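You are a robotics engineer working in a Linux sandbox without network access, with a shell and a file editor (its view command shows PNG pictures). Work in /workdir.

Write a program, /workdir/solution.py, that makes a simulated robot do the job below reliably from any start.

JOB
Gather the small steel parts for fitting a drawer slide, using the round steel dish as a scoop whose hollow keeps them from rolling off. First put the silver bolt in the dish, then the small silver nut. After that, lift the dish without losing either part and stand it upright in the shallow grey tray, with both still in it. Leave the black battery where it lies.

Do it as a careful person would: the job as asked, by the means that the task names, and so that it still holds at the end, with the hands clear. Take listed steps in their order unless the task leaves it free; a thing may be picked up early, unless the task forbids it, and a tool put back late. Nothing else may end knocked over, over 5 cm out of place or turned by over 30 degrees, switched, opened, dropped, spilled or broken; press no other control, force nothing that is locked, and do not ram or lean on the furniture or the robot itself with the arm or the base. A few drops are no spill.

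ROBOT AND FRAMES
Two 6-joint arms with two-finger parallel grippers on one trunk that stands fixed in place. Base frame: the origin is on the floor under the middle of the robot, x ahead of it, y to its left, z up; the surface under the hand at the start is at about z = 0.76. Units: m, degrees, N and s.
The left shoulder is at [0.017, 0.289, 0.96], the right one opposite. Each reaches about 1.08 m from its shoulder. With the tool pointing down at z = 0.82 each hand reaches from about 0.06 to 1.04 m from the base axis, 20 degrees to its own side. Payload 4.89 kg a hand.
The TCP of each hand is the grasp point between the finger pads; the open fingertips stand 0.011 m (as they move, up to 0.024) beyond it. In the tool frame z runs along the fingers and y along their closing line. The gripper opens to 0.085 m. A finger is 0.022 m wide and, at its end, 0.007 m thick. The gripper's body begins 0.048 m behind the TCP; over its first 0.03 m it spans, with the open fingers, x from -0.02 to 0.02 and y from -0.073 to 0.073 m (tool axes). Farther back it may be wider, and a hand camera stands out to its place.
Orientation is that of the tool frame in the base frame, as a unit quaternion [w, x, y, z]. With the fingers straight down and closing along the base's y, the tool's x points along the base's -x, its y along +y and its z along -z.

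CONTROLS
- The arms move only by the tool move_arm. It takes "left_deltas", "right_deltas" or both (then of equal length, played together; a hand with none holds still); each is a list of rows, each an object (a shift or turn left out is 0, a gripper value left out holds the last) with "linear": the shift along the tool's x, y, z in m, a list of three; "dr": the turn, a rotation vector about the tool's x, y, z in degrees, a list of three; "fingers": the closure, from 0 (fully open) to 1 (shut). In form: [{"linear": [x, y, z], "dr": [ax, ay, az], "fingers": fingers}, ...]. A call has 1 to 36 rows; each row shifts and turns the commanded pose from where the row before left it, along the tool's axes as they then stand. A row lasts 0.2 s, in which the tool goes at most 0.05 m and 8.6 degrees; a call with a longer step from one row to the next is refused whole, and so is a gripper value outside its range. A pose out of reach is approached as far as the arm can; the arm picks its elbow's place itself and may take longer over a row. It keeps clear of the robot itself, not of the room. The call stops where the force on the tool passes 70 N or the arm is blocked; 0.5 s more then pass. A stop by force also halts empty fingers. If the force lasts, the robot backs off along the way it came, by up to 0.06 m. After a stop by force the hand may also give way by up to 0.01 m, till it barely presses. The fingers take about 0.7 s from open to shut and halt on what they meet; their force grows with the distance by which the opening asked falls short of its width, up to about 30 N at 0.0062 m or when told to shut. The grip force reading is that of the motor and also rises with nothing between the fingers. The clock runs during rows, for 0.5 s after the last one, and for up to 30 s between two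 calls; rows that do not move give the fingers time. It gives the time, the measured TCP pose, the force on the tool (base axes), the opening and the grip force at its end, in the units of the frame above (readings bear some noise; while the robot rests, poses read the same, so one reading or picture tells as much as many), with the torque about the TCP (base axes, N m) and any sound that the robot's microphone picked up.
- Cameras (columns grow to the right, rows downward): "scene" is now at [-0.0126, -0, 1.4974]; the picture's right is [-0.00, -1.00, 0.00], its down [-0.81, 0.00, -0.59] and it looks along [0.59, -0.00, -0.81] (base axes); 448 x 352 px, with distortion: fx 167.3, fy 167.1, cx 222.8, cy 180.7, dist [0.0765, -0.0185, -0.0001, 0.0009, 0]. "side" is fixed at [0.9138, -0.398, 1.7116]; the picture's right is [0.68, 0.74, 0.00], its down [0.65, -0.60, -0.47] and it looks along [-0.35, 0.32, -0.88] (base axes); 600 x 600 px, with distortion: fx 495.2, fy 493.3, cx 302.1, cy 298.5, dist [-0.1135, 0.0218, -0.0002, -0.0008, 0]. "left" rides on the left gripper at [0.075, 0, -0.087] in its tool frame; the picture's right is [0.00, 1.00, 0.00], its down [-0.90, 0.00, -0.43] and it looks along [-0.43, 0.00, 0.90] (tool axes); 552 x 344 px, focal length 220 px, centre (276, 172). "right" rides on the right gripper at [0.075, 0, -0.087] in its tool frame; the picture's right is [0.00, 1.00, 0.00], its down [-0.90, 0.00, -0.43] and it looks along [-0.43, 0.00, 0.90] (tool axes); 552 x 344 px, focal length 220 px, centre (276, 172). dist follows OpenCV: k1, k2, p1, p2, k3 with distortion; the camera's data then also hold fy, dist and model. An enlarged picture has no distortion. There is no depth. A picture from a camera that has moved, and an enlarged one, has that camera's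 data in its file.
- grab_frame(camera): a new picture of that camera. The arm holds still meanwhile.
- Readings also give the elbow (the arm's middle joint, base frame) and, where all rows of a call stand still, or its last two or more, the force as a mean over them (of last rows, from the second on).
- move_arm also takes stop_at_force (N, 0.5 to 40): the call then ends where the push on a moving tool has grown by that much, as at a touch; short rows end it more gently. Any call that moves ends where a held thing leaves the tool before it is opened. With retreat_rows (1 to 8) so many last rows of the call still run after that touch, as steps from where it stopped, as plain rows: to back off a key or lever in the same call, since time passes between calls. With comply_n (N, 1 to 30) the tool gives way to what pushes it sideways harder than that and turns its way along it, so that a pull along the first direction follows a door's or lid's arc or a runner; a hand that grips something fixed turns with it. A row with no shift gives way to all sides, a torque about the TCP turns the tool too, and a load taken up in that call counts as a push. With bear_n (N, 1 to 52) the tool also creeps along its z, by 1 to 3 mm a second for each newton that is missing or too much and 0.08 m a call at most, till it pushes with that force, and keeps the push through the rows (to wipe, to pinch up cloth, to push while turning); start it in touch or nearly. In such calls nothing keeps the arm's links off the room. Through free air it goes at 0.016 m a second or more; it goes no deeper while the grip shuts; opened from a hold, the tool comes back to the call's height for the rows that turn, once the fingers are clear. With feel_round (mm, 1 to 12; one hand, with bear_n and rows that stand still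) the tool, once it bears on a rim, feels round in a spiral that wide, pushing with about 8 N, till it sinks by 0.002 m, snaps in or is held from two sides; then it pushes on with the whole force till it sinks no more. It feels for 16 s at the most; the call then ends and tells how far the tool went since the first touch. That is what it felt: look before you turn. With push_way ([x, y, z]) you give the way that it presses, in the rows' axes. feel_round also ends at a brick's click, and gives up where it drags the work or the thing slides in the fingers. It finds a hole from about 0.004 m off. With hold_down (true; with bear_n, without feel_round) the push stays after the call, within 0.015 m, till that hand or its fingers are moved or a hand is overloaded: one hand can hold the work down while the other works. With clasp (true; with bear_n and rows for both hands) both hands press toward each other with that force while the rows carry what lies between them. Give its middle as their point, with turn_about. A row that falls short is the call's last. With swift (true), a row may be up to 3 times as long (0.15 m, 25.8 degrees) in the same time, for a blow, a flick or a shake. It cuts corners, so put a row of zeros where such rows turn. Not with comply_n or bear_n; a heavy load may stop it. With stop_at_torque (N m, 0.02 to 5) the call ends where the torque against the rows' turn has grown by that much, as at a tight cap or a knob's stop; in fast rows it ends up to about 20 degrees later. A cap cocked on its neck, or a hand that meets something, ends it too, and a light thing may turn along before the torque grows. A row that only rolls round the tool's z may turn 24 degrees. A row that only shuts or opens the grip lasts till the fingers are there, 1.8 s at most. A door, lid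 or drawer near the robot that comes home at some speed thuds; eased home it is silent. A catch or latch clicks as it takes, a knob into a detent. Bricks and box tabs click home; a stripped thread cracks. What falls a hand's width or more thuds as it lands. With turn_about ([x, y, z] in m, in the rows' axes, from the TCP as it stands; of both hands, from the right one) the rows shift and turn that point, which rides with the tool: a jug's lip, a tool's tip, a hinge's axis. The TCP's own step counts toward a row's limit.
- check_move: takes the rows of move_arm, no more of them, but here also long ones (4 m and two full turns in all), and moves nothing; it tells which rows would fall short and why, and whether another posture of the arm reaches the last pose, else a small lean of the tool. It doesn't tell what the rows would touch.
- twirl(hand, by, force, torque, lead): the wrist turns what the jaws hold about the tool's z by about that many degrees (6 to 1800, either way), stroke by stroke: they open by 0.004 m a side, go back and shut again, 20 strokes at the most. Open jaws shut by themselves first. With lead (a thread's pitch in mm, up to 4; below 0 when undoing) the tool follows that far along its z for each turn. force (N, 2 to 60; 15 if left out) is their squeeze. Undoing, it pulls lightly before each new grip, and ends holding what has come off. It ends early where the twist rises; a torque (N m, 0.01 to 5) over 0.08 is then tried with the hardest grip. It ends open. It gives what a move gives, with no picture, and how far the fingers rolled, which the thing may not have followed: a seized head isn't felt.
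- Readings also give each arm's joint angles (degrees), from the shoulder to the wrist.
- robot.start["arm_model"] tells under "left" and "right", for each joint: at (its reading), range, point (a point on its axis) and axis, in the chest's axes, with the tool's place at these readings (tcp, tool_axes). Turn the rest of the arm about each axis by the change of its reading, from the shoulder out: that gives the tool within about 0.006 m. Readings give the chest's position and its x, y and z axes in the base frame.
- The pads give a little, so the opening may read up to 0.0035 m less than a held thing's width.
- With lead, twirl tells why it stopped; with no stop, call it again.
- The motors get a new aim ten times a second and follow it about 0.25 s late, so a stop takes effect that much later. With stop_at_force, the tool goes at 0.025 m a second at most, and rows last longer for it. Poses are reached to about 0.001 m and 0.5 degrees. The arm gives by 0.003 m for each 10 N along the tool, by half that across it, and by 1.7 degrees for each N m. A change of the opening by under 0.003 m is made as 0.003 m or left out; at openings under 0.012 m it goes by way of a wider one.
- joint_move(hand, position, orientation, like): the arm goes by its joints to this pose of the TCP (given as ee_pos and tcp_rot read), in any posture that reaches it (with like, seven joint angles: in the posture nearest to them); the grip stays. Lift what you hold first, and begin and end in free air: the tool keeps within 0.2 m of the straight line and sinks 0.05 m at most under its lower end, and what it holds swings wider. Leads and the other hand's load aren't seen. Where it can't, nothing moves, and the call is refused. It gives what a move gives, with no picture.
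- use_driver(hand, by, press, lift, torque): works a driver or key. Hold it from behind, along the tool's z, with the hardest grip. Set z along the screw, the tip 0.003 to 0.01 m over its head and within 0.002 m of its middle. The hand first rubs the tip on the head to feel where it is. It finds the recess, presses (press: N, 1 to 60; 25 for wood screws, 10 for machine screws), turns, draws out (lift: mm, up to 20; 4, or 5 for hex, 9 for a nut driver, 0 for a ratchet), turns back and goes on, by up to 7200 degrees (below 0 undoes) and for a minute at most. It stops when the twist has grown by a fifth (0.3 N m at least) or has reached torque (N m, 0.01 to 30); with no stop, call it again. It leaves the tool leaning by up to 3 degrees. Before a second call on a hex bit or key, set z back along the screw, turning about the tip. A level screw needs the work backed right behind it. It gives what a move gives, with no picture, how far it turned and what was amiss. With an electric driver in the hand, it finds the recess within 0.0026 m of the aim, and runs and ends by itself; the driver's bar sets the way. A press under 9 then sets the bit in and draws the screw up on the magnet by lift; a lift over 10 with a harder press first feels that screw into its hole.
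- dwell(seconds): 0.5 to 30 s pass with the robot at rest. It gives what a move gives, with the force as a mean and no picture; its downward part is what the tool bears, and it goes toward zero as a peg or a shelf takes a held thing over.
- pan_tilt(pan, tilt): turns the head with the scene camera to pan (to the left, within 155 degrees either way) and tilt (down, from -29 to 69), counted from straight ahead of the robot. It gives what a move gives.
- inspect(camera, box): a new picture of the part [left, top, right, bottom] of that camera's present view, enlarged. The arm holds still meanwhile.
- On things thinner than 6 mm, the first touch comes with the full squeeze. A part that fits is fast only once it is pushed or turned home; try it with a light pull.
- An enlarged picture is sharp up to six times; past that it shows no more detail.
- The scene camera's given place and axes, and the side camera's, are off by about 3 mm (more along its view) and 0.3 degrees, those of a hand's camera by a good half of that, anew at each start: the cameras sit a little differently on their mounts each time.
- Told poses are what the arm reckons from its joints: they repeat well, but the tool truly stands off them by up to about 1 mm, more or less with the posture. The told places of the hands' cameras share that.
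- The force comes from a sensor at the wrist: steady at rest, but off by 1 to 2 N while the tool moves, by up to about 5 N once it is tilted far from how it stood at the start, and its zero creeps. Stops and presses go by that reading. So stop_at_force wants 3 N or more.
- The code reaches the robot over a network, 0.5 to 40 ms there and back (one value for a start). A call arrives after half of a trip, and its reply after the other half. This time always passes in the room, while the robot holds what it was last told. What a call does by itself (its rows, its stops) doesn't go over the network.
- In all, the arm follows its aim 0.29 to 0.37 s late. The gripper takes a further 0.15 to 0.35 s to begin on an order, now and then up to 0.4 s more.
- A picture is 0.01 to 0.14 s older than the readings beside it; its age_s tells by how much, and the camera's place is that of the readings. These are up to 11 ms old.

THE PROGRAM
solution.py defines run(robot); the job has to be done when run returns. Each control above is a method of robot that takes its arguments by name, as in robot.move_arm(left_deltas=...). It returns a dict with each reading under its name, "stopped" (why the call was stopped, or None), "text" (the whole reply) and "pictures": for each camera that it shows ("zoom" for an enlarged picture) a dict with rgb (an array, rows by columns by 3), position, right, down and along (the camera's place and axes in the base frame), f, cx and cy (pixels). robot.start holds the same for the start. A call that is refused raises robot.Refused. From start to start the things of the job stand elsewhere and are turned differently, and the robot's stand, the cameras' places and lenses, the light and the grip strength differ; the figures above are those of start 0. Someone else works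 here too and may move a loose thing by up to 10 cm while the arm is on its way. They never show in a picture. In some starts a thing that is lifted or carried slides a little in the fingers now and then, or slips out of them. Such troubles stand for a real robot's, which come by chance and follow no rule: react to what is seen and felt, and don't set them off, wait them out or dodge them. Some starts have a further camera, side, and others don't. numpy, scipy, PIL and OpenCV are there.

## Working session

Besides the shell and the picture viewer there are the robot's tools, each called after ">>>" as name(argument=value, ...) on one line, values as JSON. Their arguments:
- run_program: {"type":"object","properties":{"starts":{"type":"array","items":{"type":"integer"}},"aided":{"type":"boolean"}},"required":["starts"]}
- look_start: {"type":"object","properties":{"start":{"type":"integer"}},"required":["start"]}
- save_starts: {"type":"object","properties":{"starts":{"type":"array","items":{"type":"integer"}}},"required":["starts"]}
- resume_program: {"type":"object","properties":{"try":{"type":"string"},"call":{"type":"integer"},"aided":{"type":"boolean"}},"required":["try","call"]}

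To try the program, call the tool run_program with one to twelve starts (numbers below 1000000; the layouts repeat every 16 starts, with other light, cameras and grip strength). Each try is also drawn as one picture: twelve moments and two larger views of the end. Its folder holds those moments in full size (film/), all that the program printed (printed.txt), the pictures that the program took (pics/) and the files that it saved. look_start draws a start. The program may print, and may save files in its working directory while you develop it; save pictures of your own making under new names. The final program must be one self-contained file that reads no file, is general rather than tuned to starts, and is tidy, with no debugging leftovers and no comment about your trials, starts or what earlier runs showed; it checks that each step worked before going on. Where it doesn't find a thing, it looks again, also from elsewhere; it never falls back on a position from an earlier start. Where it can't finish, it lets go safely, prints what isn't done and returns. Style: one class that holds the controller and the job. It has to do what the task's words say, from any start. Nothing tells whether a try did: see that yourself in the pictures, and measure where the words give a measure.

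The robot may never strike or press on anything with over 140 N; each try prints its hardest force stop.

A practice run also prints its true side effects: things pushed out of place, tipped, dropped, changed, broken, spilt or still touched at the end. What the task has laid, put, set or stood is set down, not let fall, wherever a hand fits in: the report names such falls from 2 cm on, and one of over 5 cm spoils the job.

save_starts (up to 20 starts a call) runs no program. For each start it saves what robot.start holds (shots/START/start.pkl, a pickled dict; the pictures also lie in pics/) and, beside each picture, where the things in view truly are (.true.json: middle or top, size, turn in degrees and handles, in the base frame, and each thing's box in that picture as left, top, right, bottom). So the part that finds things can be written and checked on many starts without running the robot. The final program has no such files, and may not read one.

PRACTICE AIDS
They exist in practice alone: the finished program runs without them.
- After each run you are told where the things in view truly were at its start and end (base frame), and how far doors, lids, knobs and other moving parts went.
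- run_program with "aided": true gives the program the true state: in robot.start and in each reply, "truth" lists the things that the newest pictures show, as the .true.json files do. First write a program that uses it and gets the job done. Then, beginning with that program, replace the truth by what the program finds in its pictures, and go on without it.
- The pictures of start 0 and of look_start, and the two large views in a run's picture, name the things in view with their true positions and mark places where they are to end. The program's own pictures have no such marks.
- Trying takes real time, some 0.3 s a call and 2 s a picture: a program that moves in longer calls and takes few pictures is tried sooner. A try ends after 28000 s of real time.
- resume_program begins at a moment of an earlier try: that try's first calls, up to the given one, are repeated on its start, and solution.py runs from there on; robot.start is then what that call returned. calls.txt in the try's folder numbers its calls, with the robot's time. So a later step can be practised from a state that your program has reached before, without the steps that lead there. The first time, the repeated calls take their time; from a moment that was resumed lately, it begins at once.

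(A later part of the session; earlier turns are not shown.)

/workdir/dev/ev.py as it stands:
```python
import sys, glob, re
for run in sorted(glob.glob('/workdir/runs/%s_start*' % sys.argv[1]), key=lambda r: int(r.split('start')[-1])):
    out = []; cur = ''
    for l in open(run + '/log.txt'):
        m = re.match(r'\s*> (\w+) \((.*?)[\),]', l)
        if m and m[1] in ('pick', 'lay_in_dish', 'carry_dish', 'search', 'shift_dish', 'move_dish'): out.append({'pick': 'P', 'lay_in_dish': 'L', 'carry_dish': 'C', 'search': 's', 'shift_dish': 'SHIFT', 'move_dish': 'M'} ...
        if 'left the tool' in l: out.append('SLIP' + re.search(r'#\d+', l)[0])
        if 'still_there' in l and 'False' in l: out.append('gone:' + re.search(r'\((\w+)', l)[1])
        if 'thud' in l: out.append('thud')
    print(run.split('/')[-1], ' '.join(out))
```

```bash
cd /workdir && cp dev/main.py dev/main_v3.py; python3 dev/ev.py 011; python3 dev/sc.py 011 | paste - - - | sed 's/ \+/ /g; s/011s//g' | cut -c1-260
```

```text
011_start6 s:dish P:bolt gone:bolt P:bolt s:bolt L:bolt P:nut L:nut SLIP#90 P:nut s:nut L:nut C:0.48
011_start11 s:dish P:bolt L:bolt P:nut gone:nut P:nut s:nut L:nut C:0.79
011_start13 s:dish P:bolt L:bolt P:nut L:nut C:0.63
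011_start22 s:dish P:bolt L:bolt P:nut L:nut C:0.48
011_start27 s:dish P:bolt L:bolt P:nut L:nut C:0.80
011_start28 s:dish P:bolt gone:bolt P:bolt s:bolt L:bolt P:nut L:nut C:0.76 gone:tray C:0.76
011_start29 s:dish P:bolt gone:bolt P:bolt s:bolt L:bolt P:nut L:nut C:0.62
011_start30 s:dish P:bolt L:bolt P:nut L:nut C:0.78
011_start31 s:dish P:bolt L:bolt P:nut L:nut C:0.87
011_start38 s:dish P:bolt L:bolt P:nut L:nut C:0.48
011_start43 s:dish P:bolt L:bolt P:nut L:nut C:0.80
011_start45 s:dish P:bolt L:bolt SLIP#76 P:bolt s:bolt L:bolt gone:dish P:nut L:nut C:0.62
('battery', 'examine') true n=12 err med/max 2.0 4 median 1.32	 low 1.2:43#15 1.22:11#15 1.24:31#18 1.28:29#12 1.3:45#12 1.32:27#15	 FP 0.65:38#16 0.53:11#15 0.44:22#16 0.43:30#55 0.43:28#42 0.43:22#16
('battery', 'leads') true n=16 err med/max 3.0 9 median 1.14	 low 0.69:28#7 0.84:38#7 0.85:6#7 0.86:22#7 1.11:11#7 1.11:43#7	 FP 0.73:28#35 0.67:28#35 0.66:45#6 0.66:30#52 0.66:28#38 0.65:30#41
('bolt', 'examine') true n=33 err med/max 2.0 11 median 1.84	 low 1.53:29#95 1.55:29#98 1.59:11#29 1.72:38#10 1.75:11#29 1.75:30#61	 FP 0.83:13#47 0.82:45#47 0.82:13#56 0.8:29#53 0.78:45#56 0.78:29#65
('bolt', 'leads') true n=30 err med/max 3.5 14 median 1.63	 low 0.68:43#22 0.85:27#22 1.01:11#22 1.15:45#86 1.17:45#86 1.4:22#6	 FP 1.06:13#59 1.03:45#59 1.0:29#49 1.0:13#43 0.94:45#43 0.86:29#49
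('bolt', 'look_into_dish') true n=51 err med/max 2.0 15 median 1.83	 low 1.41:31#114 1.42:30#111 1.44:31#100 1.45:28#136 1.46:27#85 1.52:31#81	 FP 1.47:29#114 1.3:28#136 1.04:45#147 1.04:13#117 0.9:29#147 0.77:43#91
('bolt', 'still_there') true n=15 err med/max 3.0 8 median 1.08	 low 0.37:28#51 0.61:45#95 0.94:43#44 0.95:31#68 0.96:11#38 1.04:6#47	 FP 0.25:29#80
('dish', 'examine') true n=69 err med/max 2.0 3 median 1.87	 low 1.41:11#88 1.43:11#31 1.45:43#90 1.47:11#50 1.47:11#59 1.48:11#9	 FP 0.45:31#113 0.37:45#103 0.37:29#146 0.34:28#135 0.33:45#146 0.33:31#113
('dish', 'leads') true n=12 err med/max 2.5 7 median 1.71	 low 1.17:22#20 1.17:38#20 1.19:6#20 1.42:13#21 1.46:29#24 1.54:45#21	 FP 0.66:29#24 0.63:29#5 0.6:45#21 0.58:45#5 0.57:27#5 0.56:29#5
('dish', 'still_there') true n=38 err med/max 3.0 9 median 1.05	 low 0.6:38#72 0.74:31#93 0.78:11#82 0.81:38#53 0.81:45#126 0.83:29#126	 FP 
('edge', 'examine') true n=2 err med/max 2.0 2 median 1.4	 low 1.36:6#104 1.4:6#107	 FP 0.53:28#90 0.47:6#104 0.46:6#107 0.45:28#90 0.42:29#117 0.41:13#87
('edge', 'leads') true n=1 err med/max 3.0 3 median 0.82	 low 0.82:6#100	 FP 0.66:6#100 0.59:6#100 0.59:11#66 0.56:11#66 0.45:11#67 0.4:6#101
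('edge', 'look_into_dish') true n=2 err med/max 2.0 3 median 1.45	 low 1.38:6#138 1.45:6#123	 FP 0.92:31#81 0.9:38#94 0.9:31#100 0.9:22#96 0.89:6#138 0.89:30#111
('edge', 'still_there') true n=1 err med/max 6.0 6 median 1.19	 low 1.19:6#110	 FP 
('nut', 'examine') true n=52 err med/max 6.5 15 median 1.38	 low 0.22:11#54 0.24:30#32 0.24:30#80 0.25:11#73 0.26:30#80 0.28:30#32	 FP 0.36:28#20 0.35:6#104 0.34:6#107 0.32:6#82 0.32:29#22 0.32:22#13
('nut', 'leads') true n=14 err med/max 3.0 5 median 1.46	 low 1.28:6#7 1.32:22#7 1.38:11#67 1.39:11#66 1.39:38#7 1.46:28#17	 FP 0.86:30#26 0.75:30#19 0.73:31#6 0.7:28#16 0.66:11#6 0.65:13#15
('nut', 'look_into_dish') true n=26 err med/max 2.0 14 median 1.25	 low 0.26:38#79 0.33:31#114 0.35:43#91 1.11:43#76 1.13:28#106 1.14:28#122	 FP 0.54:13#117 0.52:45#147 0.51:29#147 0.5:22#81 0.48:38#79 0.48:30#96
('nut', 'still_there') true n=12 err med/max 2.0 3 median 1.19	 low 0.62:6#85 1.01:28#93 1.09:13#90 1.1:22#68 1.15:43#63 1.18:29#120	 FP 0.32:11#57
('tray', 'examine') true n=37 err med/max 2.0 5 median 1.84	 low 1.66:31#116 1.7:29#149 1.71:30#12 1.74:13#119 1.74:28#138 1.75:6#38	 FP 0.67:22#28
('tray', 'leads') true n=14 err med/max 11.5 29 median 0.66	 low 0.22:22#20 0.27:38#34 0.41:6#26 0.46:6#20 0.56:38#26 0.64:22#26	 FP 1.69:11#5 1.68:43#5 1.65:27#5 1.62:28#5 1.28:31#5 0.93:30#5
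('tray', 'still_there') true n=11 err med/max 3.0 8 median 0.59	 low 0.51:11#98 0.51:27#79 0.54:6#132 0.55:22#90 0.56:38#88 0.59:43#85	 FP 0.46:28#130 0.45:28#115
```

```bash
cd /workdir && ls && ls dev && sed -n 1,420p dev/main.py
```

```text
__pycache__
dev
pics
runs
shots
solution.py
start0
v
base.py
data.py
debug.py
ev.py
ex1.py
ex2.py
ex3.py
ex4.py
geo.py
m2.py
main.py
main_v1.py
main_v2.py
main_v3.py
mk.sh
mont.py
rp.py
sc.py
t1.py
t2.py
t3.py
t4.py
t5.py
tile.py
vis.py
x_edge.py
"""Put the bolt and then the nut in the steel dish, and stand the dish in the tray.

Things are found by matching their outlines to hand-camera pictures that are redrawn as plan views.
Places on the bench are complex numbers x + iy. A pose is (x, y, z, yaw, lean about x, lean about y),
in m and degrees; with all three angles at zero the fingers point down and close along the base's y.
"""
from itertools import product

import cv2
import numpy as np
from scipy import fft, ndimage, optimize
from scipy.spatial.transform import Rotation

BENCH = 0.76            # height of the bench top
FLOOR = 0.004           # height of the dish's floor over what it stands on
RIM_HEIGHT = 0.049
RIM_RADIUS = 0.0615     # to the middle of the dish's wall
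WALL_LEAN = 23.0        # of the dish's wall, outward
TRAY_HALF = (0.098, 0.118)
TRAY_FLOOR = 0.003
TRAY_HEIGHT = 0.022

FULL_OPENING = 0.085
TIP = 0.024             # nearly shut fingertips stand this far beyond the TCP
TRAVEL = BENCH + 0.12   # TCP height at which an empty hand passes over everything
CAMERA = np.array([0.075, 0.0, -0.087])
CLEAR_ROWS = 200        # rows of a hand's picture that the fingers leave free
CLEAR_AIM = 7.0         # angle between the tool's axis and the middle of those rows
DOWN = np.diag([-1.0, 1.0, -1.0])
PARK = {"left": (0.36, 0.60, 1.12, 0, 0, 0), "right": (0.36, -0.36, 1.15, 0, 0, 0)}
OTHER = {"left": "right", "right": "left"}

PARTS = ("bolt", "nut")
LARGE = ("dish", "tray")
VIEW_HEIGHT = {"dish": 0.28, "tray": 0.40}
PATCH = 0.085 + 0.135j  # half the sides of a piece of the bench that one enlarged picture takes in
PART_OPENING = 0.032
RIM_OPENING = 0.026
ASIDE = {"bolt": (0.007j, -0.007j), "nut": (0.012, -0.012, 0.016, -0.016, 0.02, -0.02)}     # of the dish's middle
HELD_WIDTH = {"bolt": (0.006, 0.012), "nut": (0.006, 0.020), "dish": (0.002, 0.011)}


class Job:
    """The controller of both arms and their cameras, and the steps of the job."""

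    def __init__(self, robot):
        self.robot = robot
        self.now = dict(robot.start)
        self.arms = {hand: {key: np.array(value, float) for key, value in model.items()}
                     for hand, model in robot.start["arm_model"].items()}
        self.forms = self.make_forms()
        self.things = {}        # name: at, yaw, form and level (the height of what it lies on)
        self.doubted = {}       # name: where a look from the side last failed to show it
        self.wall = None        # the side wall's foot: a place on it and its normal toward the bench
        self.hand = "right"
        self.parked = set()
        self.held = None
        self.in_dish = set()

    # ------------------------------------------------------------------ the job

    def run(self):
        """Work until the pictures show the job done, making a fresh start if a step can't be finished."""
        for _ in range(3):
            try:
                self.survey()
                self.work()
                outcome = "Done: the dish stands in the tray with the bolt and the nut in it."
                break
            except (RuntimeError, self.robot.Refused) as trouble:
                left = [f"the {part} in the dish" for part in PARTS if part not in self.in_dish]
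                outcome = f"Not done: {', '.join(left + ['the dish in the tray'])} ({trouble})."
            finally:
                self.stand_clear()
        print(outcome)

    def survey(self):
        """Find the side wall and every thing that hasn't been seen yet."""
        self.take("right")
        self.travel((0.62, -0.30, 1.10, 0, 0, 0), opening=FULL_OPENING)
        self.wall = self.find_wall(self.snap())
        needed = [name for name in LARGE + PARTS if name not in self.things]
        if not self.search(needed, 0.6 - 0.2j, also=[] if "battery" in self.things else ["battery"]):
            raise RuntimeError("not found: " + ", ".join(name for name in needed if name not in self.things))

    def work(self):
        """Each round begins with a look into the dish, and does the first step that isn't done."""
        for _ in range(14):
            self.look_into_dish()
            missing = [part for part in PARTS if part not in self.in_dish]
            if missing:
                if self.pick(missing[0]):
                    self.lay_in_dish(missing[0])
            elif not self.dish_stands_in_tray():
                self.carry_dish(self.things["tray"]["at"], BENCH + TRAY_FLOOR)
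            else:
                return
        raise RuntimeError("too many attempts failed")

    def look_into_dish(self):
        """Find the dish afresh and note which parts lie in it. One that should but doesn't show is looked for."""
        picture = self.find("dish")
        dish = self.things["dish"]
        level = dish["level"] + FLOOR
        close = self.zoom(picture, dish["at"], 0.055, level)
        seen = {part for part in PARTS if self.note(close, part, dish["at"], 0.045, level, least=0.85)}
        expected, self.in_dish = self.in_dish, seen
        for part in sorted(expected - seen):
            self.things[part]["at"] = dish["at"]
            if self.look_at(part) and self.lies_in_dish(part):
                self.in_dish.add(part)

    def lies_in_dish(self, part):
        return abs(self.things[part]["at"] - self.things["dish"]["at"]) < 0.048

    def dish_stands_in_tray(self):
        self.find("tray")
        dish, tray = self.things["dish"], self.things["tray"]
        off = (dish["at"] - tray["at"]) / self.unit(tray["yaw"])
        return abs(off.real) < TRAY_HALF[0] - 0.06 and abs(off.imag) < TRAY_HALF[1] - 0.06

    def pick(self, part):
        """Take a part off the bench. False if it isn't in the fingers afterwards."""
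        if not self.look_at(part):
            self.shift_dish(part)
            self.find(part)
        if self.lies_in_dish(part):
            self.in_dish.add(part)
            return False
        hand, grasp = self.plan_grasp(part)
        if self.room("dish", self.things[part]["at"], grasp[3], PART_OPENING) < 0:
            self.shift_dish(part)
            return False
        self.take(hand)
        self.travel(self.raised(grasp, grasp[2] + 0.025), opening=PART_OPENING)
        if not self.still_there(part):
            return False
        self.move(self.raised(grasp, grasp[2] + 0.008), speed=0.05, touch=4)
        self.move(self.raised(grasp, grasp[2] - 0.006), speed=0.012, touch=4)
        if abs(self.pose()[2] - grasp[2]) > 0.005:
            return False
        self.move(self.raised(self.pose(), self.pose()[2] + 0.0015))
        return self.grip(part, PART_OPENING)

    def lay_in_dish(self, part):
        """Carry the held part just over the rim, lower it till it touches the dish's floor, and let go."""
        for _ in range(4):
            level = self.things["dish"]["level"]
            spot = self.plan_spot(part)
            if not self.carry(self.raised(spot, level + RIM_HEIGHT + TIP + 0.012), keep_off=0.07, speed=0.12):
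                return
            if self.still_there("dish"):
                self.move(self.raised(spot, spot[2] + 0.018), speed=0.06)
                self.move(self.raised(spot, spot[2] - 0.006), speed=0.015, touch=3)
                if not self.holds():
                    return
                if self.pose()[2] < spot[2] + 0.015:
                    self.release(max(0.016, self.now[self.hand + "_width"] + 0.008))
                    self.things[part].update(at=self.place_of(spot), level=level + FLOOR)
                    self.in_dish.add(part)
                    return
            self.find("dish")
            if not self.holds():
                return
        raise RuntimeError(f"the {part} could not be set down in the dish")

    def shift_dish(self, part):
        """Move the dish aside from a part that lies too near it or may be hidden under its rim."""
        self.carry_dish(self.plan_free_place(part), BENCH)

    def carry_dish(self, at, level):
        """Take the dish by its wall and stand it at this place, or back at its old one if that isn't as it was."""
        dish = self.things["dish"]
        hand, side, end_side = self.plan_dish_carry(at)
        self.take(hand)
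        self.travel(self.rim_pose(dish["at"], dish["level"], side, back=0.04), opening=RIM_OPENING)
        if not self.still_there("dish"):
            return
        blocked = self.move(self.rim_pose(dish["at"], dish["level"], side), speed=0.02, touch=4)
        if blocked or not self.grip("dish", RIM_OPENING):
            self.withdraw()
            return
        for at, level, side, slack in ((at, level, end_side, 0.012), (dish["at"], dish["level"], side, 1)):
            goal = self.rim_pose(at, level, side)
            if not self.carry(self.raised(goal, goal[2] + BENCH - level + TRAY_HEIGHT + 0.013), 0.15, speed=0.10):
                return
            if level > BENCH and slack < 1 and not self.still_there("tray"):
                continue
            self.move(self.raised(goal, goal[2] - 0.006), speed=0.015, touch=4)
            if not self.holds():
                return
            if self.pose()[2] < goal[2] + slack:
                self.release(RIM_OPENING)
                dish.update(at=at, level=level)
                return

    def stand_clear(self):
        """Set down whatever is still held, where the hand stands, and take the hand away."""
        try:
            if self.holds():
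                self.move(self.raised(self.pose(), BENCH + TIP - 0.005), speed=0.02, touch=4)
                self.things[self.held].update(at=self.place_of(self.pose()), level=BENCH)
                self.release(RIM_OPENING)
            self.park(self.hand)
        except (RuntimeError, self.robot.Refused) as trouble:
            print(f"The hand could not be withdrawn ({trouble}).")

    # ------------------------------------------------------------------ planning

    def plan_grasp(self, part):
        """The hand and the pose that take a part with the most room for the fingers."""
        thing = self.things[part]
        for hand in self.hands_for(thing["at"], self.things["dish"]["at"]):
            options = []
            for turn, shift in thing["form"]["grips"]:
                yaw = self.wrap(thing["yaw"] + turn)
                at = thing["at"] + shift * self.unit(thing["yaw"])
                cost = self.crowding(part, at, yaw, PART_OPENING) + 500 * abs(shift) + 0.04 * abs(yaw)
                options += [(cost + abs(pitch) + 3 * abs(roll), (at, thing["level"], yaw, pitch, roll))
                            for pitch, roll in product((0, -10, 10, -20, 20), (0, -7, 7, -14, 14))]
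            for _, option in sorted(options, key=lambda option: option[0]):
                pose = self.tip_pose(*option)
                if self.reaches(hand, pose, self.raised(pose, TRAVEL)):
                    return hand, pose
        raise RuntimeError(f"the {part} is out of reach")

    def plan_spot(self, part):
        """The pose that lays the held part on the dish's floor, leaving room for the other part."""
        dish, now = self.things["dish"], self.pose()[3]
        options = []
        for turn, aside in product(range(-165, 180, 15), ASIDE[part]):
            yaw = self.wrap(now + turn)
            at = dish["at"] + aside * self.unit(yaw)
            cost = self.crowding(part, at, yaw, 0.024) + 300 * abs(aside) + 0.03 * abs(yaw - now) + 0.02 * abs(yaw)
            options += [(cost + abs(pitch), (at, dish["level"] + FLOOR, yaw, pitch, 0))
                        for pitch in (0, -10, 10, -20, 20)]
        for _, option in sorted(options, key=lambda option: option[0]):
            pose = self.tip_pose(*option)
            if self.reaches(self.hand, pose, self.raised(pose, TRAVEL)):
                return pose
        raise RuntimeError("the dish is out of reach")

    def plan_dish_carry(self, goal):
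        """The hand that carries the dish to a place, and its yaw and side of the rim at either end."""
        start = self.things["dish"]["at"]
        for hand in self.hands_for(start, goal):
            options = []
            for sign, yaw in product((1, -1), range(-120, 121, 15)):
                outward = 1j * sign * self.unit(yaw)
                crowding = self.crowding("dish", start + 0.075 * outward, yaw, 0.024)
                for end_yaw in range(-120, 121, 15):
                    wrists = (start + 0.15 * outward, goal + 0.15j * sign * self.unit(end_yaw))
                    cost = (crowding + sum(500 * (abs(at - self.base_of(hand)) - 0.6) ** 2 for at in wrists)
                            + 0.1 * abs(yaw - end_yaw) + 0.03 * (abs(yaw) + abs(end_yaw)))
                    options.append((cost, (yaw, sign), (end_yaw, sign)))
            for _, side, end_side in sorted(options)[:200]:
                if self.reaches(hand, self.rim_pose(start, BENCH, side), self.rim_pose(start, BENCH, side, back=0.08),
                                self.rim_pose(goal, BENCH, end_side), self.rim_pose(goal, BENCH, end_side, back=0.08)):
                    return hand, side, end_side
        raise RuntimeError("no hand reaches both the dish and its goal")

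    def plan_free_place(self, part):
        """A place near the dish's own, on the open bench, that leaves room round the parts."""
        dish = self.things["dish"]["at"]
        others = np.hstack([self.outline(name) for name in self.things if name not in self.in_dish | {"dish"}])

        def cost(at):
            tight = [0.10 - abs(others - at).min(), 0.14 - abs(self.things[part]["at"] - at),
                     abs(at.real - 0.63) - 0.15, 0.25 - self.off_wall(at) if self.wall else 0]
            return abs(at - dish) + 10 * np.maximum(tight, 0).sum()

        return min((dish + distance * self.unit(angle) for distance in (0.08, 0.12, 0.16, 0.2)
                    for angle in range(0, 360, 15)), key=cost)

    def plan_view(self, at, height):
        """The hand and the pose from which a place is seen most nearly from above; None if there is none."""
        hands = [self.hand] if self.held else [self.hand, OTHER[self.hand]]
        options = []
        for hand, yaw, pitch, roll in product(hands, (0, -40, 40), (0, 12, 24), (0, -12, 12, -24, 24)):
            pose = self.tip_pose(0, 0, yaw, pitch, roll)
            axes = self.axes_of(pose)
            ray = axes @ [-np.sin(np.radians(CLEAR_AIM)), 0, np.cos(np.radians(CLEAR_AIM))]
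            pose[:3] = np.array([at.real, at.imag, BENCH]) - height * ray - axes @ CAMERA
            options.append((pitch + abs(roll) + 0.7 * abs(yaw) + 20 * (hand != self.hand), hand, pose))
        for _, hand, pose in sorted(options, key=lambda option: option[0]):
            if pose[2] > TRAVEL - 0.01 and self.reaches(hand, pose):
                return hand, pose
        return None

    def hands_for(self, *places):
        return sorted(OTHER, key=lambda hand: max(abs(at - self.base_of(hand)) for at in places))

    def outline(self, name):
        thing = self.things[name]
        return thing["at"] + thing["form"]["outline"] * self.unit(thing["yaw"])

    def room(self, name, at, yaw, opening):
        """Gap between a thing and fingers that stand at this place; they are wider at the height of the rim."""
        local = (self.outline(name) - at) / self.unit(yaw)
        half = (0.018, opening / 2 + 0.022) if name == "dish" else (0.011, opening / 2 + 0.008)
        return np.maximum(abs(local.real) - half[0], abs(local.imag) - half[1]).min()

    def crowding(self, target, at, yaw, opening):
        """A cost for fingers that stand close to anything but their target."""
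        return 6000 * max(0, 0.008 - min(self.room(name, at, yaw, opening) for name in self.things if name != target))

    def detour(self, start, goal, keep_off):
        """A place to pass so that a load isn't carried over the battery; None if the straight way will do."""
        if "battery" not in self.things or abs(goal - start) < 0.05:
            return None
        ahead = (goal - start) / abs(goal - start)
        local = (self.things["battery"]["at"] - start) / ahead
        if not 0 < local.real < abs(goal - start) or abs(local.imag) > keep_off - 0.02:
            return None
        passes = [start + (local + 1j * sign * keep_off) * ahead for sign in (1, -1)]
        return min(passes, key=lambda at: abs(at - start) + abs(goal - at) + 10 * max(0, 0.48 - at.real))

    # ------------------------------------------------------------------ poses and reach

    @staticmethod
    def unit(angle):
        return np.exp(1j * np.radians(angle))

    @staticmethod
    def wrap(angle):
        return (angle + 180) % 360 - 180

    @staticmethod
    def place_of(pose):
        return complex(pose[0], pose[1])

    @staticmethod
    def raised(pose, height):
        return np.array([pose[0], pose[1], height, *pose[3:]])

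    @staticmethod
    def axes_of(pose):
        lean = cv2.Rodrigues(np.radians([pose[4], pose[5], 0.0]))[0]
        return lean @ cv2.Rodrigues(np.radians([0.0, 0.0, pose[3]]))[0] @ DOWN

    def pose(self, hand=None):
        hand = hand or self.hand
        axes = Rotation.from_quat(np.roll(self.now[hand + "_tcp_rot"], -1)).as_matrix()
        lean = np.cross([0, 0, -1], axes[:, 2]) / np.sinc(np.arccos(min(1, -axes[2, 2])) / np.pi)
        upright = cv2.Rodrigues(-lean)[0] @ axes @ DOWN
        angles = np.degrees([np.arctan2(upright[1, 0], upright[0, 0]), lean[0], lean[1]])
        return np.concatenate([self.now[hand + "_ee_pos"], angles])

    def tip_pose(self, at, level, yaw, pitch, roll):
        """Fingertips on a surface; pitch points them ahead (of the camera), roll to the left."""
        lean = (roll - 1j * pitch) * self.unit(yaw)
        pose = np.array([at.real, at.imag, level, yaw, lean.real, lean.imag])
        pose[:3] -= (TIP - 0.005) * self.axes_of(pose)[:, 2]
        pose[2] += 0.005 + 0.011 * np.sin(np.radians(abs(pitch))) + 0.023 * np.sin(np.radians(abs(roll)))
        return pose

    def rim_pose(self, at, level, side, back=-0.004):
        """Fingers along the wall of a dish that stands at this place, one inside and one outside."""
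        yaw, sign = side
        rim = at + RIM_RADIUS * 1j * sign * self.unit(yaw)
        lean = -sign * WALL_LEAN * self.unit(yaw)
        pose = np.array([rim.real, rim.imag, level + RIM_HEIGHT, yaw, lean.real, lean.imag])
        pose[:3] -= back * self.axes_of(pose)[:, 2]
        return pose

    def base_of(self, hand):
        return self.place_of(self.arms[hand]["point"][0])

    def chain(self, hand, joints):
        """Points and axes of an arm's joints, and the tool's place and axes, at these joint angles."""
        arm = self.arms[hand]
        turn, shift = np.transpose(self.now["chest axes"]), np.array(self.now["chest position"])
        points, axes = [], []
        for point, axis, angle in zip(arm["point"], arm["axis"], np.radians(joints - arm["at"])):
            points.append(turn @ point + shift)
            axes.append(turn @ axis)
            step = cv2.Rodrigues(axis * angle)[0]
            turn, shift = turn @ step, shift + turn @ (point - step @ point)
        return np.array(points), np.array(axes), turn @ arm["tcp"] + shift, turn @ arm["tool_axes"].T

    def links(self, hand, pose):
        """Balls (x, y, z, radius) round the elbow, wrist and hand at this pose; None if it is out of reach."""
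        arm = self.arms[hand]
        low, high = (arm["range"] + np.outer([5, 5, 0, 13, 5, 5, 10], [1, -1])).T
        joints, goal = arm["at"].copy(), self.axes_of(pose)
        for _ in range(30):
            points, axes, tcp, tool = self.chain(hand, joints)
            miss = np.concatenate([pose[:3] - tcp, cv2.Rodrigues(goal @ tool.T)[0].ravel()])
            if np.linalg.norm(miss) < 0.001:
                hand_points = tcp + np.array([[0, 0, -0.24], [0, 0, -0.12], CAMERA, [0, 0.03, -0.04],
                                              [0, -0.03, -0.04]]) @ tool.T
                radii = [0.07, 0.07, 0.06, 0.06, 0.045, 0.035, 0.03, 0.03]
                return np.column_stack([np.vstack([points[3:6], hand_points]), radii])
            jacobian = np.hstack([np.cross(axes, tcp - points), axes]).T
            step = jacobian.T @ np.linalg.solve(jacobian @ jacobian.T + 1e-4 * np.eye(6), miss)
            joints = np.clip(joints + np.degrees(step) * min(1, 0.5 / np.abs(step).max()), low, high)
        return None

    def reaches(self, hand, *poses):
        """Whether the arm gets to all these poses, clear of the side wall and of the other, parked arm."""
        other = self.links(OTHER[hand], np.array(PARK[OTHER[hand]]))
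        for pose in poses:
            balls = self.links(hand, pose) if abs(pose[3]) < 150 else None
            if balls is None:
                return False
            gaps = np.linalg.norm(balls[:, None, :3] - other[:, :3], axis=2) - balls[:, 3:] - other[:, 3]
            if gaps.min() < 0.05:
                return False
            if self.wall and (self.off_wall(balls[:, 0] + 1j * balls[:, 1]) < balls[:, 3] - 0.01).any():
                return False
        return True

    def off_wall(self, at):
        foot, normal = self.wall
        return ((at - foot) / normal).real

    # ------------------------------------------------------------------ moving

    def call(self, control, **arguments):
        reply = getattr(self.robot, control)(**arguments)
```

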